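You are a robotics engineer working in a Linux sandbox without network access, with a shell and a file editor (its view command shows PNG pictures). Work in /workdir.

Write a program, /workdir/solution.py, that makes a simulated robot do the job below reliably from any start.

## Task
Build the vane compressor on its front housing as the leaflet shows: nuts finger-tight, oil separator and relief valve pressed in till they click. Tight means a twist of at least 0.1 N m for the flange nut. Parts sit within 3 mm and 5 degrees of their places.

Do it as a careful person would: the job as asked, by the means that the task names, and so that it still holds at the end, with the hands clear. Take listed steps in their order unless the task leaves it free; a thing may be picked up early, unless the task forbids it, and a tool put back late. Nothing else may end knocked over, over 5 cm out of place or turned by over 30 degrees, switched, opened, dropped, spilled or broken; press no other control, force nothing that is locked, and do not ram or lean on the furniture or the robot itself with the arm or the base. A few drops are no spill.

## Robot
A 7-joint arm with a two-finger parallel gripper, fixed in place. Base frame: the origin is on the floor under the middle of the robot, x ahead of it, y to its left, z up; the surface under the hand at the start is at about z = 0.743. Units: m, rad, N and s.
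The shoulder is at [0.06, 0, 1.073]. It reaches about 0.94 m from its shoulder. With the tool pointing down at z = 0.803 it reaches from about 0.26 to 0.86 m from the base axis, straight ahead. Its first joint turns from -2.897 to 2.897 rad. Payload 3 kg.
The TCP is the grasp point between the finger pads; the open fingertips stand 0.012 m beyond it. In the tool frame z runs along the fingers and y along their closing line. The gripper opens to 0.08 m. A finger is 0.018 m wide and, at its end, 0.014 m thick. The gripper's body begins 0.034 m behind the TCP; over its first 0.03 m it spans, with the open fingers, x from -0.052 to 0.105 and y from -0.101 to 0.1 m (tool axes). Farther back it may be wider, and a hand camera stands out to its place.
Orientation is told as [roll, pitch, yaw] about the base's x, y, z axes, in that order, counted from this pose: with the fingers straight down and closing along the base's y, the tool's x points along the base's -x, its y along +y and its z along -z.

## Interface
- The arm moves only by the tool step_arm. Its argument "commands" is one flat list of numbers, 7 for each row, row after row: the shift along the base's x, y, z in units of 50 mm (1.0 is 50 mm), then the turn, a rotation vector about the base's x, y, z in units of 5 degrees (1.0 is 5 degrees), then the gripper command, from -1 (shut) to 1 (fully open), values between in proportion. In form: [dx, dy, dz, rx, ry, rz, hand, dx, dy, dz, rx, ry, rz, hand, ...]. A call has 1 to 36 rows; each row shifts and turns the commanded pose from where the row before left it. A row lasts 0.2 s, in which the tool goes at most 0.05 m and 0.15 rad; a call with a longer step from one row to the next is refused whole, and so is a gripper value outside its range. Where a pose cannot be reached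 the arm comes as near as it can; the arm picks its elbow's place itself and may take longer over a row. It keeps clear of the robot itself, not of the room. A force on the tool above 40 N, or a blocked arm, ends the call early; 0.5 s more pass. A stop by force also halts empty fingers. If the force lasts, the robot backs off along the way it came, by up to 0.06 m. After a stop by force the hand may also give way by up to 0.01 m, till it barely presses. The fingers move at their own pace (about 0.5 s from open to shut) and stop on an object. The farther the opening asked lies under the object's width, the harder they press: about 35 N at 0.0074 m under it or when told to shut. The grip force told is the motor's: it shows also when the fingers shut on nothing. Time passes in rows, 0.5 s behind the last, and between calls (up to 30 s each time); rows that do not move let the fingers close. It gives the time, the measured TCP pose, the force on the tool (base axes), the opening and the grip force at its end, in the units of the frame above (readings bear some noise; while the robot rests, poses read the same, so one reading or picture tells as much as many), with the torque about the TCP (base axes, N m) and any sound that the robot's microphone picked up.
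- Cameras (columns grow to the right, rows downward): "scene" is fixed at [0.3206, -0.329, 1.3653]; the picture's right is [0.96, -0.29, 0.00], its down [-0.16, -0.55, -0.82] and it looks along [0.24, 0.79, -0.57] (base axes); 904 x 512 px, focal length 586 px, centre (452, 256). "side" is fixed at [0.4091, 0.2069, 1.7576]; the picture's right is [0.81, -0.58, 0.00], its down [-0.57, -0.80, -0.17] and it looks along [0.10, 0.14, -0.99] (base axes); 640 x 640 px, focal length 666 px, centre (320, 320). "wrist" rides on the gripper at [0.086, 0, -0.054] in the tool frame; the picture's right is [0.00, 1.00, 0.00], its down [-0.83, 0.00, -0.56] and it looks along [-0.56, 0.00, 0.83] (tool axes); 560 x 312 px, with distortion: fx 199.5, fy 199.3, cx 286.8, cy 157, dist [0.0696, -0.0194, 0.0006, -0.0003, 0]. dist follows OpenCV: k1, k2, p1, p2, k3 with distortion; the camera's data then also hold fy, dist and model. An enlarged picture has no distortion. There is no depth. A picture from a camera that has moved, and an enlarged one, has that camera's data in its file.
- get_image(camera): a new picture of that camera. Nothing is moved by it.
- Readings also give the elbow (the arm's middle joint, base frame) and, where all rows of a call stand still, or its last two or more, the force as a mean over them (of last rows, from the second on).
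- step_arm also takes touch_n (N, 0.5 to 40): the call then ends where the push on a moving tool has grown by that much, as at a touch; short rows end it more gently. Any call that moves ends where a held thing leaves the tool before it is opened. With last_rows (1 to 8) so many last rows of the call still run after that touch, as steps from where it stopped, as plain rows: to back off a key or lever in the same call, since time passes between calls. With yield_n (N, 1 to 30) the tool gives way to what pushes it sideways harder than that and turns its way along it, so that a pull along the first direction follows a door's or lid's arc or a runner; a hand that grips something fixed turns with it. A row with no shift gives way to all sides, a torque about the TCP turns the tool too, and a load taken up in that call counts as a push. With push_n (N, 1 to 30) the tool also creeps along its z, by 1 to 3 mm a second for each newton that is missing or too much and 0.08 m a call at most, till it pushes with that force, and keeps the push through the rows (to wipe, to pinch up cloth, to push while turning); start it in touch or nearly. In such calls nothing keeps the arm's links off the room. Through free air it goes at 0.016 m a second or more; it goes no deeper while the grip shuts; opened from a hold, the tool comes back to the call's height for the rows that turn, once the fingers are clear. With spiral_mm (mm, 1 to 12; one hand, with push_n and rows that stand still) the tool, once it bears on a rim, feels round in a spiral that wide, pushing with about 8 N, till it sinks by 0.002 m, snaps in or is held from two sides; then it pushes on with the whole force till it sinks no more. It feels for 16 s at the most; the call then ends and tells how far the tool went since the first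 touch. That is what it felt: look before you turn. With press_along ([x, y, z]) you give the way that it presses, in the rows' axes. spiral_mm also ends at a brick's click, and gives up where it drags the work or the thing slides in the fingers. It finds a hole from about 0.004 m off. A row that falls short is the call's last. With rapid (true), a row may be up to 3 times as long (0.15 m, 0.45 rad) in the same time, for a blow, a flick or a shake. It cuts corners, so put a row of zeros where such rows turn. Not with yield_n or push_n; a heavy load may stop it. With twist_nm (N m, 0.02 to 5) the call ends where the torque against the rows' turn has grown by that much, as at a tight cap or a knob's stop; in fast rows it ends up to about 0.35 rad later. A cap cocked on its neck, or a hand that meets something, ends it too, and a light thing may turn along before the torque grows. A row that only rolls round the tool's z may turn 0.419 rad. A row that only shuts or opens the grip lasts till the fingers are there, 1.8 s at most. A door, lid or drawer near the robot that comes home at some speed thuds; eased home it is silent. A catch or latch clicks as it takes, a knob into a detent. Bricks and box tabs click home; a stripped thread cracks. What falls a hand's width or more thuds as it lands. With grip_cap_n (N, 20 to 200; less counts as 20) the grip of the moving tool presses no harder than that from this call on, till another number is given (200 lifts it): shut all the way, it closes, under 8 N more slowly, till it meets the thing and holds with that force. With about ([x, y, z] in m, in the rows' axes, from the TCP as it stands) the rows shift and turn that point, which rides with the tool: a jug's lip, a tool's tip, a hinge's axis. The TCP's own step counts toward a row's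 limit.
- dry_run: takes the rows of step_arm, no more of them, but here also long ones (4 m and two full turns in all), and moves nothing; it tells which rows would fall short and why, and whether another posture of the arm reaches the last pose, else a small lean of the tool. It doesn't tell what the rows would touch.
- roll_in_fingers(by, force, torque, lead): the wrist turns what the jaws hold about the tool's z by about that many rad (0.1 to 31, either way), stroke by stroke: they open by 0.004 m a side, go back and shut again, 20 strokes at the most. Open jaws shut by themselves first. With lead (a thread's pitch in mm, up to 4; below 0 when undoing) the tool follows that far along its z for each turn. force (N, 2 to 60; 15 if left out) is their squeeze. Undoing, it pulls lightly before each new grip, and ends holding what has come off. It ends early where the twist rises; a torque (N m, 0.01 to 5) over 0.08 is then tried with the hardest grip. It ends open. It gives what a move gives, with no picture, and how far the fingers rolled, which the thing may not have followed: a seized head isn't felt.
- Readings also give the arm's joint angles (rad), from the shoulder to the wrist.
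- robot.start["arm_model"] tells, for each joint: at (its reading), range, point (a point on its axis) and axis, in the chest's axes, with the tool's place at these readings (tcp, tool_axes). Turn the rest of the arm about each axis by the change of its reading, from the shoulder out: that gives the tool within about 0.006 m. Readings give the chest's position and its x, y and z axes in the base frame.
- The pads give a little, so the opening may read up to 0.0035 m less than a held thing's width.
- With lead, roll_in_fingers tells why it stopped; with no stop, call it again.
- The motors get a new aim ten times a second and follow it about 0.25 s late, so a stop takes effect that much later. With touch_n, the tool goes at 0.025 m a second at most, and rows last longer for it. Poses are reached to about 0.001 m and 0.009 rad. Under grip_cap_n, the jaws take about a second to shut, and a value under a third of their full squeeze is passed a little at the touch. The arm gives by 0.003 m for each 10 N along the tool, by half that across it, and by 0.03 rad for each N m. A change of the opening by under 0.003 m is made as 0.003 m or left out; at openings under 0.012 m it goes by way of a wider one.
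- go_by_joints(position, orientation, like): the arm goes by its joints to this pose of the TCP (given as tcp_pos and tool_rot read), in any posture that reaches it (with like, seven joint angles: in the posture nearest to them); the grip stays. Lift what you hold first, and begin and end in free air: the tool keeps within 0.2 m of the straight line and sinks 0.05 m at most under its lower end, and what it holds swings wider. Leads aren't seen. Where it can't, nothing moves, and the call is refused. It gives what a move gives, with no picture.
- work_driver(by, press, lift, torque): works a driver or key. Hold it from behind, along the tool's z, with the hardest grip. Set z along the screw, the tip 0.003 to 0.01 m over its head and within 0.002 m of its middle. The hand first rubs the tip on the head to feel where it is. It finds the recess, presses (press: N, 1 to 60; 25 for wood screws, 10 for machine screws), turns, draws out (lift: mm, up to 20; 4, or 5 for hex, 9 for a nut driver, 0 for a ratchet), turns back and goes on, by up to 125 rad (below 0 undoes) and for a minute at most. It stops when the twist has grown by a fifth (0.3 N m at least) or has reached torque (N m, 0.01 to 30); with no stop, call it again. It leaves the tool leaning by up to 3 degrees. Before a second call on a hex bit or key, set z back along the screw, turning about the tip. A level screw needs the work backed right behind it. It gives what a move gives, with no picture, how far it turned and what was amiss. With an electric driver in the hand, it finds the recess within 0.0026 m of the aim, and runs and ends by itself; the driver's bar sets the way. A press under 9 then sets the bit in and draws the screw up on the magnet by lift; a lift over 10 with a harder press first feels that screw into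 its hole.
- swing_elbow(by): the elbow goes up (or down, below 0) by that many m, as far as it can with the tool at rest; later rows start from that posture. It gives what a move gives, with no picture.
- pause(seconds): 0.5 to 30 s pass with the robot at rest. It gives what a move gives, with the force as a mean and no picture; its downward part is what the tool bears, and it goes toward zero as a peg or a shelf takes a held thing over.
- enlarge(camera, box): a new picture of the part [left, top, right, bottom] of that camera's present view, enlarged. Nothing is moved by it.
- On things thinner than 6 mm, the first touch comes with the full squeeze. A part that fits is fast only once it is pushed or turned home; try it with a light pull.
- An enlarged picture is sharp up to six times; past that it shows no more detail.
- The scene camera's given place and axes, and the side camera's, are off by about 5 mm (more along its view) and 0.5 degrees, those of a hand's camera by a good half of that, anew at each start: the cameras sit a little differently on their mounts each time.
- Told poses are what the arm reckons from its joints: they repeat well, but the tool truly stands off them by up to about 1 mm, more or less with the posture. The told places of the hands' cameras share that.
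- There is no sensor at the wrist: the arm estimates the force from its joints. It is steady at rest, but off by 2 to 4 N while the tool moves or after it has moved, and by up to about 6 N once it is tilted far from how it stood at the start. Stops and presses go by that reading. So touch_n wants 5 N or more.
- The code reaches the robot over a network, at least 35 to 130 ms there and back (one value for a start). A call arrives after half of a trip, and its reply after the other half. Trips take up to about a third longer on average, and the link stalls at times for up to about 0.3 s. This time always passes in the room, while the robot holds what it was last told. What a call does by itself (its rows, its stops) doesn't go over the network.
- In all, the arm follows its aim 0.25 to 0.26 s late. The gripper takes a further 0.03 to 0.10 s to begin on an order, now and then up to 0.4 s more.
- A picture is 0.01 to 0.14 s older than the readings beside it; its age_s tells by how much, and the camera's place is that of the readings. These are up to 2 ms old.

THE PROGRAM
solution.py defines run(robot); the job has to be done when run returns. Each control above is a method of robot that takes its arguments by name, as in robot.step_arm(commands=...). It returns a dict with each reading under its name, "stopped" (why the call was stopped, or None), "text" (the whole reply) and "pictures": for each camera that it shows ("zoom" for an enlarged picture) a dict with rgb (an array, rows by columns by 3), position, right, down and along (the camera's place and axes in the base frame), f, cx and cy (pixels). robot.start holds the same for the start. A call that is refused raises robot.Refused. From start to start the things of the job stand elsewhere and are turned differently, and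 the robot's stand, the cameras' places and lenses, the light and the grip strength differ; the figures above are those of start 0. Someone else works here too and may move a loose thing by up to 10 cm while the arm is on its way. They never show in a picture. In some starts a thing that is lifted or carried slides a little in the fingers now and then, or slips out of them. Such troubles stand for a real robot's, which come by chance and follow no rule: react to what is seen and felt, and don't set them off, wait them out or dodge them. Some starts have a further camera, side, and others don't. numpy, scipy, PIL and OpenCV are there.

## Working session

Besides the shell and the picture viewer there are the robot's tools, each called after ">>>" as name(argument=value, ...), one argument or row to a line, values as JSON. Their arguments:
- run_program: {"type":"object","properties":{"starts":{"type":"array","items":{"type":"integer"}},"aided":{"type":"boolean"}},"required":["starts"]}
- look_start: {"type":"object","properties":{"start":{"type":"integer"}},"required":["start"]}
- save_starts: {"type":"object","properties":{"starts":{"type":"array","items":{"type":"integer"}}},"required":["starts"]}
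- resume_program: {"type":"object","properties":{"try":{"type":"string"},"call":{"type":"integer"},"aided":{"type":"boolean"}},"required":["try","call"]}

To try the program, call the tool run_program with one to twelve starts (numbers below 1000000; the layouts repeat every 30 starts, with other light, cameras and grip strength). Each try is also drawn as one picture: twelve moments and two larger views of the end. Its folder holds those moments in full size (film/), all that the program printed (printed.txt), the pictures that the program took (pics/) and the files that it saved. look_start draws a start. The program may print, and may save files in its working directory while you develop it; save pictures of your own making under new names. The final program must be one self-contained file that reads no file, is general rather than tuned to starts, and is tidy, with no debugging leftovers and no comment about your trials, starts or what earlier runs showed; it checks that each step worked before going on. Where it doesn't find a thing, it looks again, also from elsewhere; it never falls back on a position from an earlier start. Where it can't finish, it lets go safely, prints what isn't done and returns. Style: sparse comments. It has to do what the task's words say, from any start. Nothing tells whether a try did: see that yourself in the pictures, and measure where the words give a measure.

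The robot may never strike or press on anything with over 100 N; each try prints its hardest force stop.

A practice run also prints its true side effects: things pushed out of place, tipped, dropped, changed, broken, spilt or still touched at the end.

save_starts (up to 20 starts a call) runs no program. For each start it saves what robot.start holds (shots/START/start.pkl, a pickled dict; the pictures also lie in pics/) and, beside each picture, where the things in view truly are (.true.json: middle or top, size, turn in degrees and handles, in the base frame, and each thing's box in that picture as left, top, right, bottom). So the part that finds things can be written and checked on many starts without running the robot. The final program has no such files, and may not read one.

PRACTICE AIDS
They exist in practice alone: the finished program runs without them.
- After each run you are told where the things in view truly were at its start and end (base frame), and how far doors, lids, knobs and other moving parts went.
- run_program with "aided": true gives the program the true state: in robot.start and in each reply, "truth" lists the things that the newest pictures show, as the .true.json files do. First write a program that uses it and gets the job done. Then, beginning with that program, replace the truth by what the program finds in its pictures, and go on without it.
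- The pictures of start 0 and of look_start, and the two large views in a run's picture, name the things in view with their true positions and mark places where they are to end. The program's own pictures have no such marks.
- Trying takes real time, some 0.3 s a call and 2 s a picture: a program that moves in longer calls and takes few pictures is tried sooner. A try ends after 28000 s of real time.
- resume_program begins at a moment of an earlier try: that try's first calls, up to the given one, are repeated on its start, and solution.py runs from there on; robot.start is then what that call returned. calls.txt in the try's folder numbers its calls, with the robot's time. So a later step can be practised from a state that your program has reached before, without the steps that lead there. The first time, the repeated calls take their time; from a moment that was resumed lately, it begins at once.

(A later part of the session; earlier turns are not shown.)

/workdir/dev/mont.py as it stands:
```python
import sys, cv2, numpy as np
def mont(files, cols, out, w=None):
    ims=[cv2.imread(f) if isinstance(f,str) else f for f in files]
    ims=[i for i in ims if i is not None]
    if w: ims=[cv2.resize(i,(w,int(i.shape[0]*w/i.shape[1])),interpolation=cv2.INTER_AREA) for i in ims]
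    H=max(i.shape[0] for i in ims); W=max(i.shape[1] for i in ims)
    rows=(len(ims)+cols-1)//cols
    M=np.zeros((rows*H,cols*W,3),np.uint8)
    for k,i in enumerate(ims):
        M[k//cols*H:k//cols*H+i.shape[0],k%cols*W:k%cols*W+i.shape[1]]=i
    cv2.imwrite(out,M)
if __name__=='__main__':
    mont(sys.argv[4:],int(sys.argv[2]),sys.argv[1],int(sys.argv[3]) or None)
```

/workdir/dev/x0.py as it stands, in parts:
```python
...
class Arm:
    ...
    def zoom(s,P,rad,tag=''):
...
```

```bash
cd /workdir; head -85 runs/004_start0/printed.txt | cut -c1-330; cd runs/004_start0/pics; ls *.png | tr '\n' ' '; python3 ../../../dev/mont.py /tmp/a.png 3 0 $(ls *.png | tail -n +4 | head -6); python3 ../../../dev/mont.py /tmp/b.png 2 0 $(ls *.png | tail -4)
```

```text
go err [-0.4  0.5  0.2] [-0.0017 -0.0011 -0.0005] 2.8 [0.6, 1.4, -2.6] []
[0, 0, 0, 0, 0, 0, 1] 1 0 -> 3.6 [ -0.4   0.4 120.2] [0.002, 0.0, 0.598] [0.3, 1.5, -2.9] [-0.14, -0.05, 0.06] 0.0801 [0.529, 0.478, 0.136, 1.803, -0.08, 0.866, 0.105]
[0, 0, 0, 0, 0, 0, 1] 1 0 -> 4.5 [ -0.4   0.4 120.2] [0.002, 0.0, 0.598] [0.3, 1.5, -2.8] [-0.14, -0.06, 0.06] 0.0801 [0.529, 0.478, 0.136, 1.803, -0.08, 0.866, 0.105]
[0, 0, 0, 0, 0, 0, 1] 1 0 -> 5.3 [ -0.4   0.4 120.2] [0.002, 0.0, 0.598] [0.3, 1.5, -2.8] [-0.14, -0.06, 0.06] 0.0801 [0.529, 0.478, 0.136, 1.803, -0.08, 0.866, 0.105]
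[0, 0, 0, 0, 0, 0, 1] 10 0 -> 7.9 [ -0.4   0.4 120.2] [0.002, 0.0, 0.598] [0.3, 1.5, -2.9] [-0.15, -0.06, 0.06] 0.0801 [0.529, 0.478, 0.136, 1.803, -0.08, 0.866, 0.105]
[0.006, 0, 0, 0, 0, 0, 1] 1 0 -> 8.8 [7.000e-01 1.000e-01 1.201e+02] [0.002, 0.0, 0.598] [0.4, 1.3, -3.1] [-0.1, -0.04, 0.07] 0.0801 [0.529, 0.48, 0.136, 1.799, -0.08, 0.867, 0.103]
[0.006, 0, 0, 0, 0, 0, 1] 1 0 -> 9.6 [  0.6   0.2 120. ] [0.002, 0.0, 0.598] [0.3, 1.3, -3.0] [-0.11, -0.05, 0.07] 0.0801 [0.529, 0.48, 0.136, 1.799, -0.08, 0.867, 0.103]
[0.006, 0, 0, 0, 0, 0, 1] 1 0 -> 10.4 [  0.6   0.2 120. ] [0.002, 0.0, 0.598] [0.3, 1.3, -3.0] [-0.11, -0.05, 0.08] 0.0801 [0.529, 0.48, 0.136, 1.799, -0.08, 0.867, 0.103]
[0.006, 0, 0, 0, 0, 0, 1] 1 0 -> 11.3 [  0.6   0.2 120. ] [0.002, 0.0, 0.598] [0.4, 1.2, -3.1] [-0.1, -0.04, 0.08] 0.0801 [0.529, 0.48, 0.136, 1.799, -0.08, 0.867, 0.103]
[0.006, 0, 0, 0, 0, 0, 1] 1 0 -> 12.1 [  1.6  -0.3 120. ] [0.002, 0.0, 0.598] [0.4, 0.5, -3.1] [-0.02, -0.02, 0.06] 0.0801 [0.527, 0.482, 0.136, 1.798, -0.08, 0.867, 0.101]
[0.006, 0, 0, 0, 0, 0, 1] 1 0 -> 12.9 [  1.5  -0.2 120. ] [0.002, 0.0, 0.598] [0.4, 0.5, -3.1] [-0.02, -0.02, 0.05] 0.0801 [0.527, 0.482, 0.136, 1.798, -0.08, 0.867, 0.101]
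[-0.006, 0, 0, 0, 0, 0, 1] 1 0 -> 13.9 [  1.6  -0.2 120. ] [0.002, 0.0, 0.598] [0.4, 0.5, -3.1] [-0.02, -0.01, 0.06] 0.0801 [0.527, 0.482, 0.136, 1.798, -0.08, 0.867, 0.101]
[-0.006, 0, 0, 0, 0, 0, 1] 1 0 -> 14.7 [  1.6  -0.2 120. ] [0.002, 0.0, 0.598] [0.4, 0.6, -3.1] [-0.03, -0.03, 0.06] 0.0801 [0.527, 0.482, 0.136, 1.798, -0.08, 0.867, 0.101]
[-0.006, 0, 0, 0, 0, 0, 1] 1 0 -> 15.6 [  0.5   0.2 119.9] [0.002, 0.0, 0.598] [0.3, 0.5, -2.9] [-0.02, -0.07, 0.06] 0.0801 [0.529, 0.48, 0.136, 1.799, -0.08, 0.867, 0.103]
[-0.006, 0, 0, 0, 0, 0, 1] 1 0 -> 16.4 [  0.6   0.2 120. ] [0.002, 0.0, 0.598] [0.4, 0.4, -2.9] [-0.02, -0.06, 0.05] 0.0801 [0.529, 0.48, 0.136, 1.799, -0.08, 0.867, 0.103]
[-0.006, 0, 0, 0, 0, 0, 1] 1 0 -> 17.2 [  0.6   0.2 120. ] [0.002, 0.0, 0.598] [0.3, 0.4, -2.9] [-0.02, -0.07, 0.06] 0.0801 [0.529, 0.48, 0.136, 1.799, -0.08, 0.867, 0.103]
[-0.006, 0, 0, 0, 0, 0, 1] 1 0 -> 18.1 [  0.6   0.2 120. ] [0.002, 0.0, 0.598] [0.4, 0.5, -3.0] [-0.02, -0.06, 0.05] 0.0801 [0.529, 0.48, 0.136, 1.799, -0.08, 0.867, 0.103]
[0, 0.006, 0, 0, 0, 0, 1] 1 0 -> 18.9 [ -0.5   0.4 120.2] [0.002, 0.0, 0.598] [0.1, 0.3, -2.4] [0.04, -0.11, 0.07] 0.0801 [0.529, 0.478, 0.136, 1.803, -0.08, 0.866, 0.105]
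[0, 0.006, 0, 0, 0, 0, 1] 1 0 -> 19.7 [ -0.3   0.3 120.3] [0.002, 0.0, 0.598] [0.1, 0.4, -2.4] [0.03, -0.12, 0.08] 0.0801 [0.529, 0.478, 0.136, 1.803, -0.08, 0.866, 0.105]
[0, 0.006, 0, 0, 0, 0, 1] 1 0 -> 20.6 [ -0.2   1.6 120.2] [0.002, 0.0, 0.598] [0.3, 0.2, -3.1] [0.02, -0.01, 0.11] 0.0801 [0.531, 0.48, 0.136, 1.799, -0.082, 0.867, 0.105]
[0, 0.006, 0, 0, 0, 0, 1] 1 0 -> 21.4 [ -0.2   1.5 120.1] [0.002, 0.0, 0.598] [0.3, 0.0, -3.1] [0.04, -0.02, 0.11] 0.0801 [0.531, 0.48, 0.136, 1.799, -0.082, 0.867, 0.105]
[0, 0.006, 0, 0, 0, 0, 1] 1 0 -> 22.2 [-1.000e-01  1.500e+00  1.201e+02] [0.002, 0.0, 0.598] [0.3, 0.0, -3.0] [0.03, -0.01, 0.12] 0.0801 [0.531, 0.48, 0.136, 1.799, -0.082, 0.867, 0.105]
[0, 0.006, 0, 0, 0, 0, 1] 1 0 -> 23.0 [  0.2   2.3 120.3] [0.002, 0.0, 0.598] [0.8, -0.2, -3.1] [0.02, 0.03, 0.11] 0.0801 [0.531, 0.482, 0.136, 1.794, -0.082, 0.869, 0.106]
[0, -0.006, 0, 0, 0, 0, 1] 1 0 -> 23.9 [  0.2   2.2 120.2] [0.002, 0.0, 0.598] [0.8, -0.2, -3.0] [0.01, 0.03, 0.11] 0.0801 [0.531, 0.482, 0.136, 1.796, -0.082, 0.869, 0.106]
[0, -0.006, 0, 0, 0, 0, 1] 1 0 -> 24.7 [  0.    1.2 120. ] [0.002, 0.0, 0.598] [0.6, -0.2, -3.7] [-0.03, 0.05, 0.12] 0.0801 [0.531, 0.48, 0.136, 1.799, -0.082, 0.867, 0.105]
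[0, -0.006, 0, 0, 0, 0, 1] 1 0 -> 25.5 [  0.    1.3 120.1] [0.002, 0.0, 0.598] [0.7, -0.2, -3.7] [-0.03, 0.06, 0.12] 0.0801 [0.531, 0.48, 0.136, 1.799, -0.082, 0.867, 0.105]
[0, -0.006, 0, 0, 0, 0, 1] 1 0 -> 26.3 [  0.    1.3 120.1] [0.002, 0.0, 0.598] [0.6, -0.2, -3.8] [-0.04, 0.04, 0.12] 0.0801 [0.531, 0.48, 0.136, 1.799, -0.082, 0.867, 0.105]
[0, -0.006, 0, 0, 0, 0, 1] 1 0 -> 27.2 [ -0.4   0.3 120.1] [0.002, 0.0, 0.598] [0.1, -0.4, -3.2] [-0.01, 0.03, 0.06] 0.0801 [0.529, 0.478, 0.136, 1.803, -0.08, 0.866, 0.105]
[0, -0.006, 0, 0, 0, 0, 1] 1 0 -> 28.0 [ -0.3   0.4 120.3] [0.002, 0.0, 0.598] [0.1, -0.3, -3.2] [-0.01, 0.03, 0.06] 0.0801 [0.529, 0.478, 0.136, 1.803, -0.08, 0.866, 0.105]
[0, 0, 0.006, 0, 0, 0, 1] 1 0 -> 28.8 [ -0.3   0.3 121.4] [0.002, 0.0, 0.598] [-0.1, 0.0, -3.0] [-0.02, -0.03, 0.08] 0.0801 [0.529, 0.476, 0.136, 1.803, -0.08, 0.867, 0.103]
[0, 0, 0.006, 0, 0, 0, 1] 1 0 -> 29.6 [ -0.4   0.3 121.3] [0.002, 0.0, 0.598] [-0.1, 0.0, -2.9] [-0.01, -0.03, 0.08] 0.0801 [0.529, 0.476, 0.136, 1.803, -0.08, 0.867, 0.103]
[0, 0, 0.006, 0, 0, 0, 1] 1 0 -> 30.5 [ -0.4   0.3 121.3] [0.002, 0.0, 0.598] [0.0, 0.0, -2.9] [-0.01, -0.02, 0.08] 0.0801 [0.529, 0.476, 0.136, 1.803, -0.08, 0.867, 0.103]
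[0, 0, 0.006, 0, 0, 0, 1] 1 0 -> 31.3 [ -0.4   0.3 121.3] [0.002, 0.0, 0.598] [0.0, 0.0, -2.9] [-0.01, -0.02, 0.08] 0.0801 [0.529, 0.476, 0.136, 1.803, -0.08, 0.867, 0.103]
[0, 0, 0.006, 0, 0, 0, 1] 1 0 -> 32.2 [ -0.3   0.4 122.5] [0.002, 0.0, 0.598] [-0.1, 0.0, -2.6] [-0.07, -0.08, 0.05] 0.0801 [0.529, 0.475, 0.136, 1.801, -0.08, 0.869, 0.103]
[0, 0, 0.006, 0, 0, 0, 1] 1 0 -> 33.0 [ -0.3   0.4 122.4] [0.002, 0.0, 0.598] [-0.1, 0.0, -2.5] [-0.06, -0.07, 0.05] 0.0801 [0.529, 0.475, 0.136, 1.801, -0.08, 0.869, 0.103]
[0, 0, -0.006, 0, 0, 0, 1] 1 0 -> 33.8 [ -0.3   0.4 122.4] [0.002, 0.0, 0.598] [-0.1, 0.0, -2.5] [-0.08, -0.07, 0.05] 0.0801 [0.529, 0.475, 0.136, 1.801, -0.08, 0.869, 0.103]
[0, 0, -0.006, 0, 0, 0, 1] 1 0 -> 34.6 [ -0.3   0.4 122.4] [0.002, 0.0, 0.598] [-0.2, -0.1, -2.5] [-0.06, -0.08, 0.05] 0.0801 [0.529, 0.475, 0.136, 1.801, -0.08, 0.869, 0.103]
[0, 0, -0.006, 0, 0, 0, 1] 1 0 -> 35.5 [ -0.4   0.3 121.1] [0.002, 0.0, 0.598] [-0.2, -0.5, -2.3] [0.04, -0.08, 0.06] 0.0801 [0.529, 0.476, 0.136, 1.803, -0.08, 0.867, 0.103]
[0, 0, -0.006, 0, 0, 0, 1] 1 0 -> 36.3 [ -0.4   0.4 121.1] [0.002, 0.0, 0.598] [-0.3, -0.6, -2.3] [0.05, -0.09, 0.06] 0.0801 [0.529, 0.476, 0.136, 1.803, -0.08, 0.867, 0.103]
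[0, 0, -0.006, 0, 0, 0, 1] 1 0 -> 37.1 [ -0.4   0.4 121.1] [0.002, 0.0, 0.598] [-0.3, -0.5, -2.3] [0.04, -0.08, 0.06] 0.0801 [0.529, 0.476, 0.136, 1.803, -0.08, 0.867, 0.103]
[0, 0, -0.006, 0, 0, 0, 1] 1 0 -> 38.0 [ -0.4   0.4 121.1] [0.002, 0.0, 0.598] [-0.2, -0.5, -2.3] [0.03, -0.08, 0.07] 0.0801 [0.529, 0.476, 0.136, 1.803, -0.08, 0.867, 0.103]
[0, 0, 0, 0.03, 0, 0, 1] 1 0 -> 38.8 [ -0.4   0.4 121.1] [0.002, 0.0, 0.598] [-0.3, -0.4, -2.3] [0.03, -0.09, 0.06] 0.0801 [0.529, 0.476, 0.136, 1.803, -0.08, 0.867, 0.103]
[0, 0, 0, 0.03, 0, 0, 1] 1 0 -> 39.6 [ -0.4   0.4 121.1] [0.002, 0.0, 0.598] [-0.3, -0.5, -2.3] [0.04, -0.1, 0.06] 0.0801 [0.529, 0.476, 0.136, 1.803, -0.08, 0.867, 0.103]
[0, 0, 0, 0.03, 0, 0, 1] 1 0 -> 40.6 [-4.000e-01  1.000e-01  1.197e+02] [0.007, -0.007, 0.598] [-0.1, -0.7, -2.8] [0.11, -0.04, 0.01] 0.0801 [0.525, 0.475, 0.14, 1.81, -0.075, 0.855, 0.099]
[0, 0, 0, 0.03, 0, 0, 1] 1 0 -> 41.5 [ -0.3   0.2 120.1] [0.007, -0.007, 0.598] [-0.2, -0.7, -2.7] [0.11, -0.04, 0.01] 0.0801 [0.525, 0.475, 0.14, 1.81, -0.075, 0.855, 0.099]
[0, 0, 0, 0.03, 0, 0, 1] 1 0 -> 42.3 [ -0.3   0.2 120. ] [0.007, -0.007, 0.598] [-0.3, -0.7, -2.7] [0.12, -0.05, 0.01] 0.0801 [0.525, 0.475, 0.14, 1.81, -0.075, 0.855, 0.099]
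[0, 0, 0, 0.03, 0, 0, 1] 1 0 -> 43.1 [ -0.3   0.2 120. ] [0.007, -0.007, 0.598] [-0.2, -0.7, -2.7] [0.12, -0.05, 0.0] 0.0801 [0.525, 0.475, 0.14, 1.81, -0.075, 0.855, 0.099]
[0, 0, 0, -0.03, 0, 0, 1] 1 0 -> 44.0 [ -0.3   0.2 120. ] [0.007, -0.007, 0.598] [-0.2, -0.7, -2.7] [0.11, -0.06, 0.0] 0.0801 [0.525, 0.475, 0.14, 1.81, -0.075, 0.855, 0.099]
[0, 0, 0, -0.03, 0, 0, 1] 1 0 -> 44.8 [ -0.3   0.2 120. ] [0.007, -0.007, 0.598] [-0.3, -0.6, -2.8] [0.11, -0.06, 0.0] 0.0801 [0.525, 0.475, 0.14, 1.81, -0.075, 0.855, 0.099]
[0, 0, 0, -0.03, 0, 0, 1] 1 0 -> 45.6 [ -0.3   0.2 120. ] [0.007, -0.007, 0.598] [-0.2, -0.7, -2.8] [0.12, -0.05, 0.0] 0.0801 [0.525, 0.475, 0.14, 1.81, -0.075, 0.855, 0.099]
[0, 0, 0, -0.03, 0, 0, 1] 1 0 -> 46.5 [ -0.3   0.2 120. ] [0.007, -0.007, 0.598] [-0.2, -0.7, -2.8] [0.12, -0.05, 0.01] 0.0801 [0.525, 0.475, 0.14, 1.81, -0.075, 0.855, 0.099]
[0, 0, 0, -0.03, 0, 0, 1] 1 0 -> 47.3 [ -0.2   0.4 120.2] [0.0, 0.0, 0.598] [0.4, -0.8, -3.4] [0.18, 0.01, 0.03] 0.0801 [0.529, 0.478, 0.136, 1.803, -0.082, 0.866, 0.105]
[0, 0, 0, -0.03, 0, 0, 1] 1 0 -> 48.1 [ -0.3   0.3 120. ] [0.001, 0.0, 0.598] [0.4, -0.8, -3.4] [0.17, 0.02, 0.02] 0.0801 [0.529, 0.478, 0.136, 1.803, -0.08, 0.866, 0.105]
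t: 49.7
tcp_pos: [0.5777, 0.3953, 0.923]
tool_rot: [0.001, 0.0, 0.598]
ft_force: [0.5, -0.8, -3.4]
mean force: [0.41, -0.85, -3.36]
moment: [0.17, 0.02, 0.03]
finger_gap: 0.0801
grasp_force: 0.0
joint angles: [0.529, 0.478, 0.136, 1.803, -0.08, 0.866, 0.105]
elbow: [0.2421, 0.1199, 1.3159]
chest position: [-0.0002, 0.0, 1.073]
chest axes: [[1.0, 0.0, 0.0], [0.0, 1.0, 0.0], [0.0, 0.0, 1.0]]
[0, 0, 0, 0, 0, 0, 0.5] 1 0 -> 50.8 [ -0.3   0.3 120. ] [0.001, 0.0, 0.598] [0.4, -0.9, -3.3] [0.18, 0.01, 0.02] 0.0601 [0.529, 0.478, 0.136, 1.803, -0.08, 0.866, 0.105]
[0, 0, 0, 0, 0, 0, 0] 1 0 -> 51.6 [ -0.3   0.3 120. ] [0.001, 0.0, 0.598] [0.4, -0.8, -3.4] [0.17, 0.01, 0.03] 0.04 [0.529, 0.478, 0.136, 1.803, -0.08, 0.866, 0.105]
[0, 0, 0, 0, 0, 0, -0.5] 1 0 -> 52.8 [ -0.3   0.3 120. ] [0.001, 0.0, 0.598] [0.3, -0.9, -3.4] [0.18, 0.01, 0.02] 0.02 [0.529, 0.478, 0.136, 1.803, -0.08, 0.866, 0.105]
[0, 0, 0, 0, 0, 0, -0.7] 1 0 -> 54.0 [ -0.3   0.3 120. ] [0.001, 0.0, 0.598] [0.4, -0.9, -3.4] [0.18, 0.01, 0.02] 0.012 [0.529, 0.478, 0.136, 1.803, -0.08, 0.866, 0.105]
[0, 0, 0, 0, 0, 0, -0.8] 1 0 -> 55.4 [ -0.3   0.3 120. ] [0.001, 0.0, 0.598] [0.4, -0.8, -3.4] [0.17, 0.02, 0.03] 0.0081 [0.529, 0.478, 0.136, 1.803, -0.08, 0.866, 0.105]
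[0, 0, 0, 0, 0, 0, -0.9] 1 0 -> 56.4 [ -0.3   0.3 120. ] [0.001, 0.0, 0.598] [0.4, -0.9, -3.4] [0.19, 0.02, 0.02] 0.0039 [0.529, 0.478, 0.136, 1.803, -0.08, 0.866, 0.105]
[0, 0, 0, 0, 0, 0, -1] 1 0 -> 57.4 [ -0.3   0.3 120. ] [0.001, 0.0, 0.598] [0.4, -0.9, -3.3] [0.18, 0.02, 0.03] 0.0 [0.529, 0.478, 0.136, 1.803, -0.08, 0.866, 0.105]
[0, 0, 0, 0, 0, 0, -0.8] 1 0 -> 58.7 [ -0.3   0.3 120. ] [0.001, 0.0, 0.598] [0.5, -0.9, -3.3] [0.18, 0.02, 0.02] 0.0081 [0.529, 0.478, 0.136, 1.803, -0.08, 0.866, 0.105]
[0, 0, 0, 0, 0, 0, 1] 1 0 -> 60.1 [ -0.3   0.3 120. ] [0.001, 0.0, 0.598] [0.5, -0.8, -3.3] [0.17, 0.03, 0.02] 0.0798 [0.529, 0.478, 0.136, 1.803, -0.08, 0.866, 0.105]
{'stopped': None, 'text': 'would fall short: row 1 (row 1: the arm is stretched; short by 0.102 m and 0.0 rad; no clear posture reaches the last pose from here)', 'would fall short': 'row 1 (row 1: the arm is stretched; short by 0.102 m and 0.0 rad; no clear posture reaches the last pose from here)', 'pictures': {}}
{'stopped': None, 'text': 'every row is in reach', 'every row is in reach': '', 'pictures': {}}
go err [ 0.1  0.1 -0.1] [-0.0023  0.0016  0.0025] 64.7 [0.1, 0.3, -1.5] []
zoom  [154, 70, 418, 217] 426.7 281.4 184.1 ['stopped', 'text', '2.14 times; it has an f, cx and cy of its own', 'pictures']
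POSE [0.5781, 0.3951, 0.9029] [0.002, 0.002, -1.403] [0.822, 0.513, -0.188, 1.81, 0.126, 0.829, 1.976]
go err [-0.33  0.29  0.  ] [-0.0023  0.0016  0.0005] 66.0 [0.6, 2.3, -0.6] []
zoom  [123, 19, 450, 201] 348.5 280.2 235.0 ['stopped', 'text', '1.75 times; it has an f, cx and cy of its own', 'pictures']
POSE [0.5836, 0.3608, 0.888] [0.002, 0.002, -1.401] [0.785, 0.497, -0.195, 1.883, 0.133, 0.771, 1.92]
go err [-0.08  0.17 -0.5 ] [ 0.0072 -0.0008  0.0005] 67.6 [1.5, 0.0, -1.7] []
zoom  [165, 24, 408, 160] 468.0 280.5 304.7 ['stopped', 'text', '2.35 times; it has an f, cx and cy of its own', 'pictures']
POSE [0.583, 0.3656, 0.9425] [-0.002, -0.007, -1.401] [0.801, 0.419, -0.208, 1.847, 0.101, 0.892, 1.948]
000_scene.png 000_side.png 000_wrist.png 066_zoom.png 068_zoom.png 069_zoom.png 075_zoom.png 076_zoom.png 079_zoom.png 084_zoom.png 087_zoom.png 089_zoom.png 091_zoom.png 094_zoom.png 096_zoom.png 098_zoom.png 101_zoom.png 103_zoom.png 105_zoom.png 108_zoom.png 110_zoom.png 112_zoom.png 115_zoom.png 117_zoom.png 120_zoom.png 122_zoom.png 124_zoom.png 127_zoom.png 129_zoom.png 130_zoom.png 133_zoom.png 134_zoom.png 
```

View /tmp/a.png

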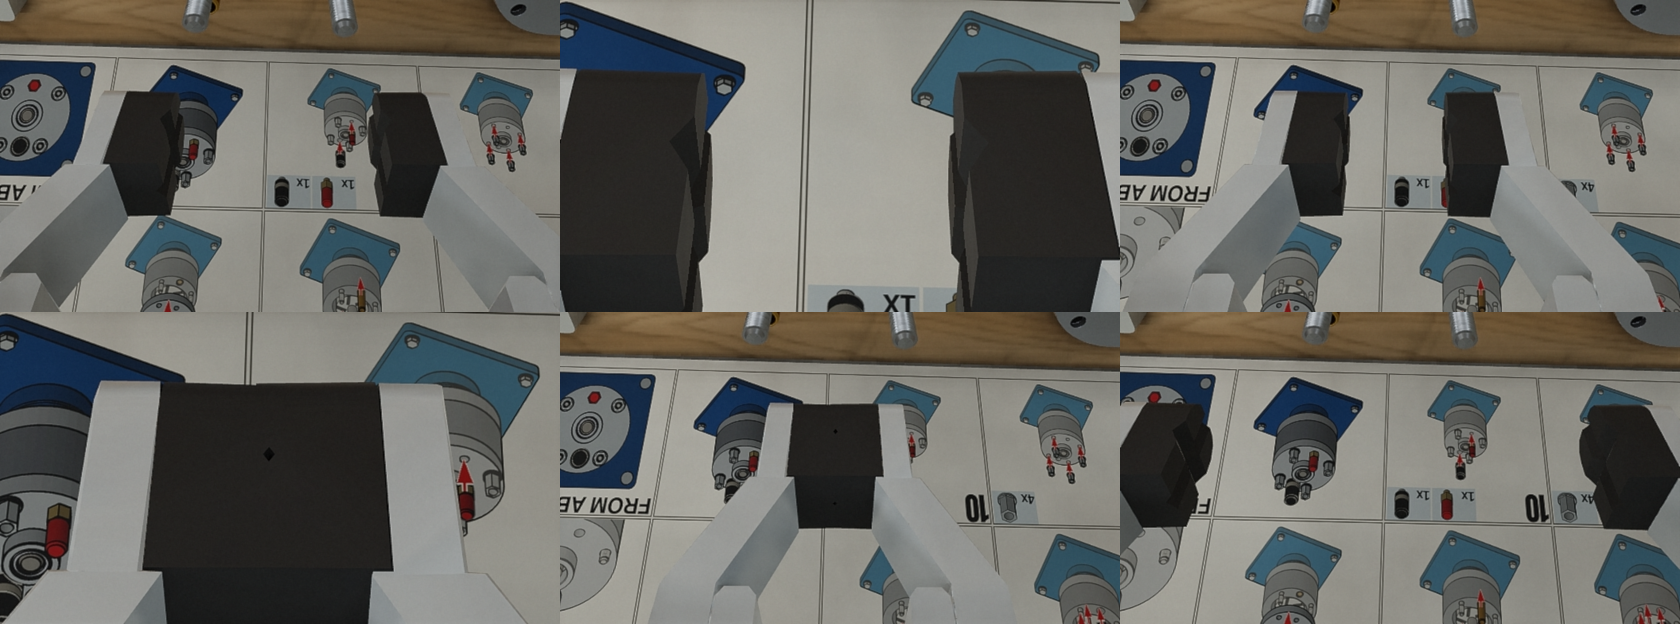

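View /tmp/b.png

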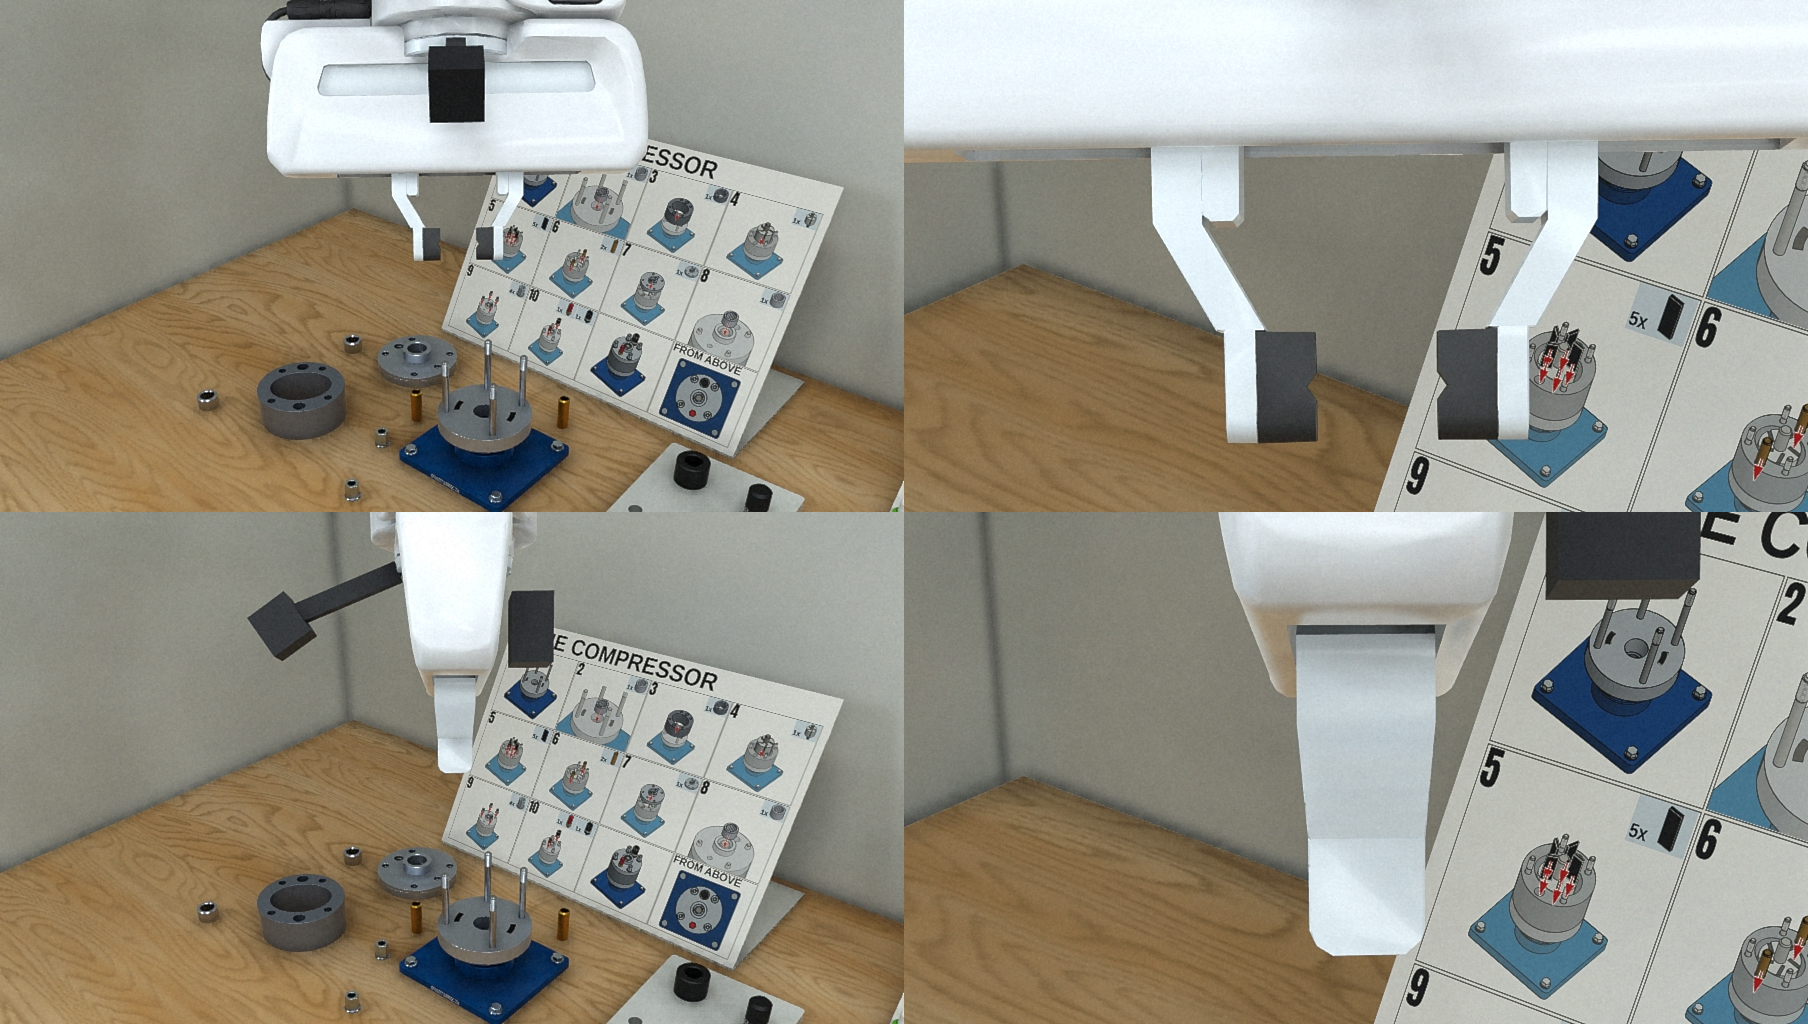

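```bash
cd /workdir; cat > dev/geo.py <<'E'
import numpy as np, cv2, json, glob
from scipy.spatial.transform import Rotation as Rot
from scipy.optimize import least_squares
def rz(a): return Rot.from_euler('z',a).as_matrix()
class V:
    def __init__(s,fn):
        d=json.load(open(fn[:-4]+'.json')); s.bgr=cv2.imread(fn); s.fn=fn
        s.c0=np.array(d['position']); s.M0=np.array([d['right'],d['down'],d['along']]); s.f=d['f']; s.pp=np.array([d['cx'],d['cy']])-0.5
        s.img=cv2.GaussianBlur(np.sqrt(s.bgr.astype(np.float32)+4)*16,(0,0),0.7)
        s.set(np.zeros(6))
    def set(s,h,dw=0):
        s.c=s.c0+h[:3]@s.M0*1e-3+np.asarray(dw)*1e-3; s.M=Rot.from_rotvec(h[3:]*1e-2).as_matrix()@s.M0
    def pr(s,P):
        q=(P-s.c)@s.M.T; return q[...,:2]/q[...,2:]*s.f+s.pp
    def rect(s,c,yaw,half,res):
        g=np.arange(-half,half+1e-9,res); X,Y=np.meshgrid(g,-g)
        P=np.stack([X,Y,0*X],-1)*1e-3@rz(yaw).T+c; uv=s.pr(P).astype(np.float32)
        return cv2.remap(s.bgr,uv[...,0],uv[...,1],cv2.INTER_CUBIC)
    def ray(s,uv):
        d=np.append((np.array(uv)-s.pp)/s.f,1)@s.M; return d/np.linalg.norm(d)
    def at(s,uv,z):
        d=s.ray(uv); return s.c+d*(z-s.c[2])/d[2]
def tri(vs,uvs):
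    A=0;b=0
    for v,u in zip(vs,uvs):
        d=v.ray(u); m=np.eye(3)-np.outer(d,d); A=A+m; b=b+m@v.c
    return np.linalg.solve(A,b)
def circ(x,y,z,r,n=40,a0=0,a1=360):
    a=np.radians(a0+(np.arange(n)+.5)/n*(a1-a0))
    return np.stack([x+r*np.cos(a),y+r*np.sin(a),z+0*a,-np.sin(a),np.cos(a),0*a],1)
def line(p,q,n=8):
    p,q=np.array(p,float),np.array(q,float); t=(np.arange(n)+1)/(n+1)
    return np.hstack([p+t[:,None]*(q-p),np.tile((q-p)/np.linalg.norm(q-p),(n,1))])
def sil(x,y,z0,z1,r,eye,n=8):
    d=np.array([eye[0]-x,eye[1]-y]); D=np.linalg.norm(d); a=np.arctan2(d[1],d[0]); b=np.arccos(min(1,r/D))
    return np.vstack([line([x+r*np.cos(a+s*b),y+r*np.sin(a+s*b),z0],[x+r*np.cos(a+s*b),y+r*np.sin(a+s*b),z1],n) for s in (1,-1)])
def pol(r,a): return r*np.cos(np.radians(a)),r*np.sin(np.radians(a))
def world(model,p,v):
    R=rz(np.radians(p['yaw'])); c=np.array([p['X'],p['Y'],p['Z']])
    m=model(p,(v.c*1e3-c)@R)
    return (m[:,:3]@R.T+c)*1e-3,m[:,3:]@R.T
def search(v,P,Tn,L):
    uv=v.pr(P); t=v.pr(P+Tn*1e-4)-uv; t/=np.linalg.norm(t,axis=1)[:,None]+1e-12; n=np.stack([t[:,1],-t[:,0]],1)
    s=np.arange(-L-.5,L+.51,.25)
    pr=0
    for k in (-1.5,0,1.5):
        q=(uv[:,None]+k*t[:,None]+s[None,:,None]*n[:,None]).astype(np.float32)
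        pr=pr+cv2.remap(v.img,q[...,0],q[...,1],cv2.INTER_CUBIC,borderMode=cv2.BORDER_REPLICATE)/3
    g=np.linalg.norm(pr[:,4:]-pr[:,:-4],axis=2); s=s[2:-2]
    k=np.argmax(g*np.exp(-.5*(s/L)**2),1); gm=g[np.arange(len(g)),k]
    H,W=v.img.shape[:2]
    ok=(gm>5)&(k>0)&(k<len(s)-1)&(uv[:,0]>3)&(uv[:,1]>3)&(uv[:,0]<W-4)&(uv[:,1]<H-4)
    return uv+s[k][:,None]*n,n,ok
def fit(model,p,free,views,he,fit_he=False,Ls=(10,6,4,3,2,2),dw=0.15):
    p=dict(p); he=np.array(he,float); D=np.zeros((len(views),3))
    for L in Ls:
        obs=[]
        for v,d in zip(views,D):
            v.set(he,d); obs.append(search(v,*world(model,p,v),L))
        nf=len(free)
        def res(x):
            q=dict(p); q.update(zip(free,x[:nf])); h=x[nf:nf+6]; out=[(h-(0 if fit_he else he))*(0.1 if fit_he else 1e3)]
            for v,(u,n,ok),d in zip(views,obs,x[nf+6:].reshape(-1,3)):
                v.set(h,d); r=((v.pr(world(model,q,v)[0])-u)*n).sum(1)[ok]; c=L/4
                out+= [np.sign(r)*c*np.sqrt(np.log1p((r/c)**2)),d/dw*1.0]
            return np.concatenate(out)
        o=least_squares(res,np.r_[[p[k] for k in free],he,D.ravel()],max_nfev=8,diff_step=None); res(o.x)
        p.update(zip(free,o.x[:nf])); he=o.x[nf:nf+6]; D=o.x[nf+6:].reshape(-1,3)
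    print('rms',np.sqrt(np.mean(o.fun**2)).round(3),{k:round(float(p[k]),2) for k in free},'he',he.round(2),'dw',D.std(0).round(2))
    return p,he,D
def draw(model,p,v,k=1):
    im=cv2.resize(v.bgr,None,fx=k,fy=k,interpolation=cv2.INTER_CUBIC)
    for u in v.pr(world(model,p,v)[0]): cv2.circle(im,tuple(int(x) for x in np.clip(((u+.5)*k-.5)*16,-1e6,1e6)),10,(0,255,0),-1,cv2.LINE_AA,4)
    return im
def grid(im,half,res,step=10):
    im=im.copy(); o=im.copy()
    for g in np.arange(-(half//step)*step,half+1e-6,step):
        k=int(round((g+half)/res)); c=(0,0,255) if g==0 else (0,255,255)
        cv2.line(o,(k,0),(k,im.shape[0]),c,1); cv2.line(o,(0,k),(im.shape[1],k),c,1)
    return cv2.addWeighted(im,.7,o,.3,0)
E
cd dev; cat > g1.py <<'E'
from geo import *
from mont import mont
fs=sorted(glob.glob('../runs/004_start0/pics/*zoom.png'))[6:25]
vs=[V(f) for f in fs]
v3=[V('../runs/003_start0/pics/%03d_zoom.png'%k) for k in (8,10,13)]
c=tri(v3,[(278,116),(251,133),(307,128)]); print(c)
def m(p,e): return np.vstack([circ(0,0,0,p['R'],90),circ(0,0,0,p['r'],40)])
p=dict(X=c[0]*1e3,Y=c[1]*1e3,Z=c[2]*1e3,yaw=0,R=50,r=12.3)
p,he,D=fit(m,p,['X','Y','Z','r'],vs,np.zeros(6),True,Ls=(16,10,6,4,2))
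p,he,D=fit(m,p,['X','Y','Z','r','R'],vs,he,True,Ls=(3,2))
print(D.round(2))
c=np.array([p['X'],p['Y'],p['Z']])*1e-3
mont([grid(vs[k].rect(c,np.radians(32-90),55,.125),55,.125) for k in (7,1)],2,'/tmp/a.png')
E
time python3 g1.py
```

```text
[0.56546537 0.38499195 0.80539843]
rms 0.239 {'X': 565.62, 'Y': 385.75, 'Z': 804.78, 'r': 12.17} he [ 1.2  -1.56  3.81  0.18  0.15  0.46] dw [0.06 0.08 0.06]
rms 0.237 {'X': 565.61, 'Y': 385.74, 'Z': 804.78, 'r': 12.17, 'R': 50.03} he [ 1.2  -1.55  3.71  0.19  0.15  0.46] dw [0.06 0.08 0.06]
[[ 0.09  0.02  0.13]
 [-0.1   0.02 -0.01]
 [-0.01 -0.12  0.07]
 [-0.01  0.06 -0.1 ]
 [-0.03 -0.02 -0.05]
 [ 0.04  0.06  0.03]
 [ 0.12  0.14  0.03]
 [-0.07 -0.05 -0.03]
 [-0.03  0.01 -0.01]
 [ 0.05  0.17 -0.05]
 [ 0.06  0.03  0.06]
 [-0.04 -0.08  0.02]
 [ 0.05  0.01 -0.05]
 [-0.11  0.03  0.02]
 [ 0.09 -0.12  0.03]
 [ 0.03 -0.03  0.05]
 [-0.03 -0.08 -0.04]
 [-0.08 -0.02 -0.09]
 [-0.01 -0.06 -0.02]]
real	0m5.664s
user	0m9.567s
sys	0m0.168s
```

View /tmp/a.png

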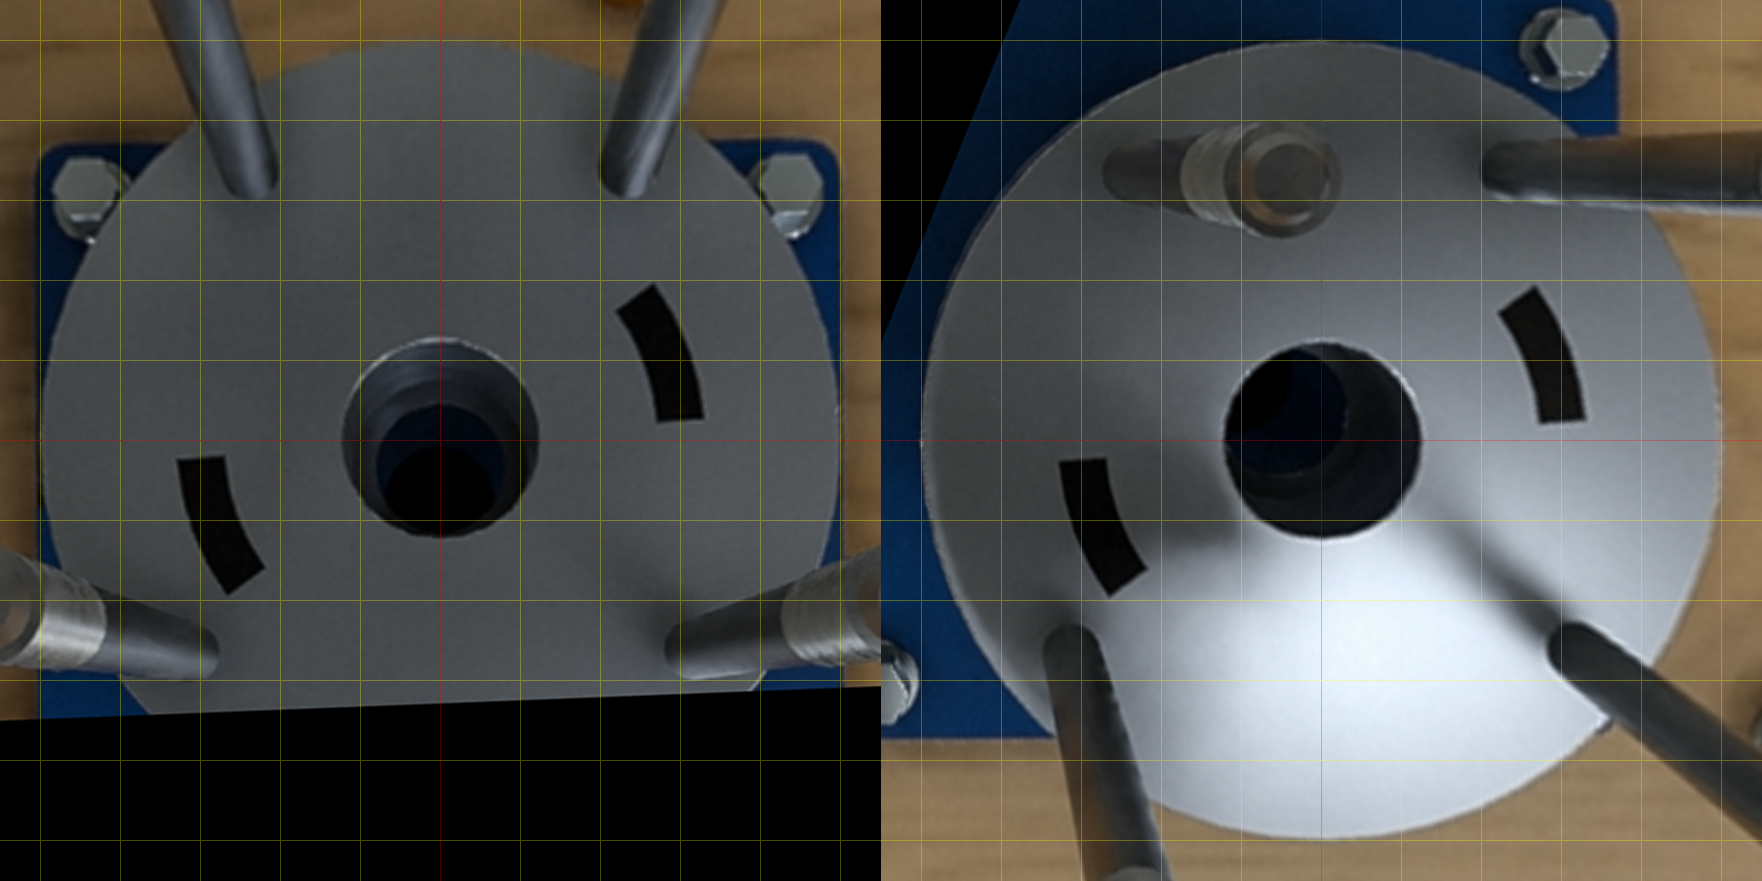

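```bash
cd /workdir/dev; cat > g2.py <<'E'
from geo import *
from mont import mont
he=np.array([1.2,-1.56,3.8,.18,.15,.46])
def L(*ks):
    vs=[V('../runs/003_start0/pics/%03d_zoom.png'%k) for k in ks]
    for v in vs: v.set(he)
    return vs
if __name__=='__main__':
    vs=L(8,10,13)
    print('stud top',tri(vs[1:],[(136,225),(199,184)]) )
    fs=sorted(glob.glob('../runs/004_start0/pics/*zoom.png'))[6:25]
    vs=[V(f) for f in fs]
    def m(p,e):
        o=[circ(0,0,0,50,90),circ(0,0,0,p['r'],40)]
        for a in (0,180):
            o+=[circ(0,0,p['za'],p['r1'],8,a+p['a0'],a+p['a1']),circ(0,0,p['za'],p['r2'],8,a+p['a0'],a+p['a1'])]
            for k in ('a0','a1'): o+=[line([*pol(p['r1'],a+p[k]),p['za']],[*pol(p['r2'],a+p[k]),p['za']],4)]
        for k in range(4):
            x,y=pol(p['sr'],p['s%d'%k]); o+=[sil(x,y,3,42,p['rs'],e),sil(x,y,48,58,p['rt'],e,4),circ(x,y,p['h'],p['rtop'],12)]
        return np.vstack(o)
    p=dict(X=565.6,Y=385.75,Z=804.78,yaw=32-90-.4,r=12.2,r1=27,r2=33,a0=5,a1=35,za=0,sr=41,s0=55,s1=125,s2=220,s3=320,rs=3.4,rt=3.9,h=60,rtop=2.6)
    p,h,D=fit(m,p,[k for k in p if k not in('a0',)],vs,he,True,Ls=(5,3,2,2))
    mont([draw(m,p,vs[k],1.6) for k in (6,7,3,15)],2,'/tmp/a.png')
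    o=[]
    for ks,c,yaw,half,res in [((21,),[.39,.524,.783],-12,55,.2),((34,),[.543,.584,.757],30,55,.2),((70,),[.495,.078,.823],137,33,.12),((47,),[.283,.574,.759],0,16.5,.06),((57,),[.415,.365,.761],-56,16.5,.06),((102,),[.71,.203,.763],34,110,.4)]:
        o.append(grid(L(*ks)[0].rect(np.array(c),np.radians(yaw),half,res),half,res))
    mont(o,3,'/tmp/b.png')
E
time python3 g2.py
```

```text
stud top [0.57664987 0.36073562 0.88944865]
rms 0.301 {'X': 565.63, 'Y': 385.75, 'Z': 804.85, 'yaw': -58.35, 'r': 12.17, 'r1': 27.09, 'r2': 32.82, 'a1': 36.46, 'za': 0.28, 'sr': 41.02, 's0': 55.71, 's1': 125.7, 's2': 220.75, 's3': 320.73, 'rs': 3.64, 'rt': 3.95, 'h': 60.16, 'rtop': 3.26} he [ 1.1  -1.41  3.76  0.12  0.08  0.49] dw [0.07 0.08 0.06]
real	0m32.856s
user	0m36.358s
sys	0m0.184s
```

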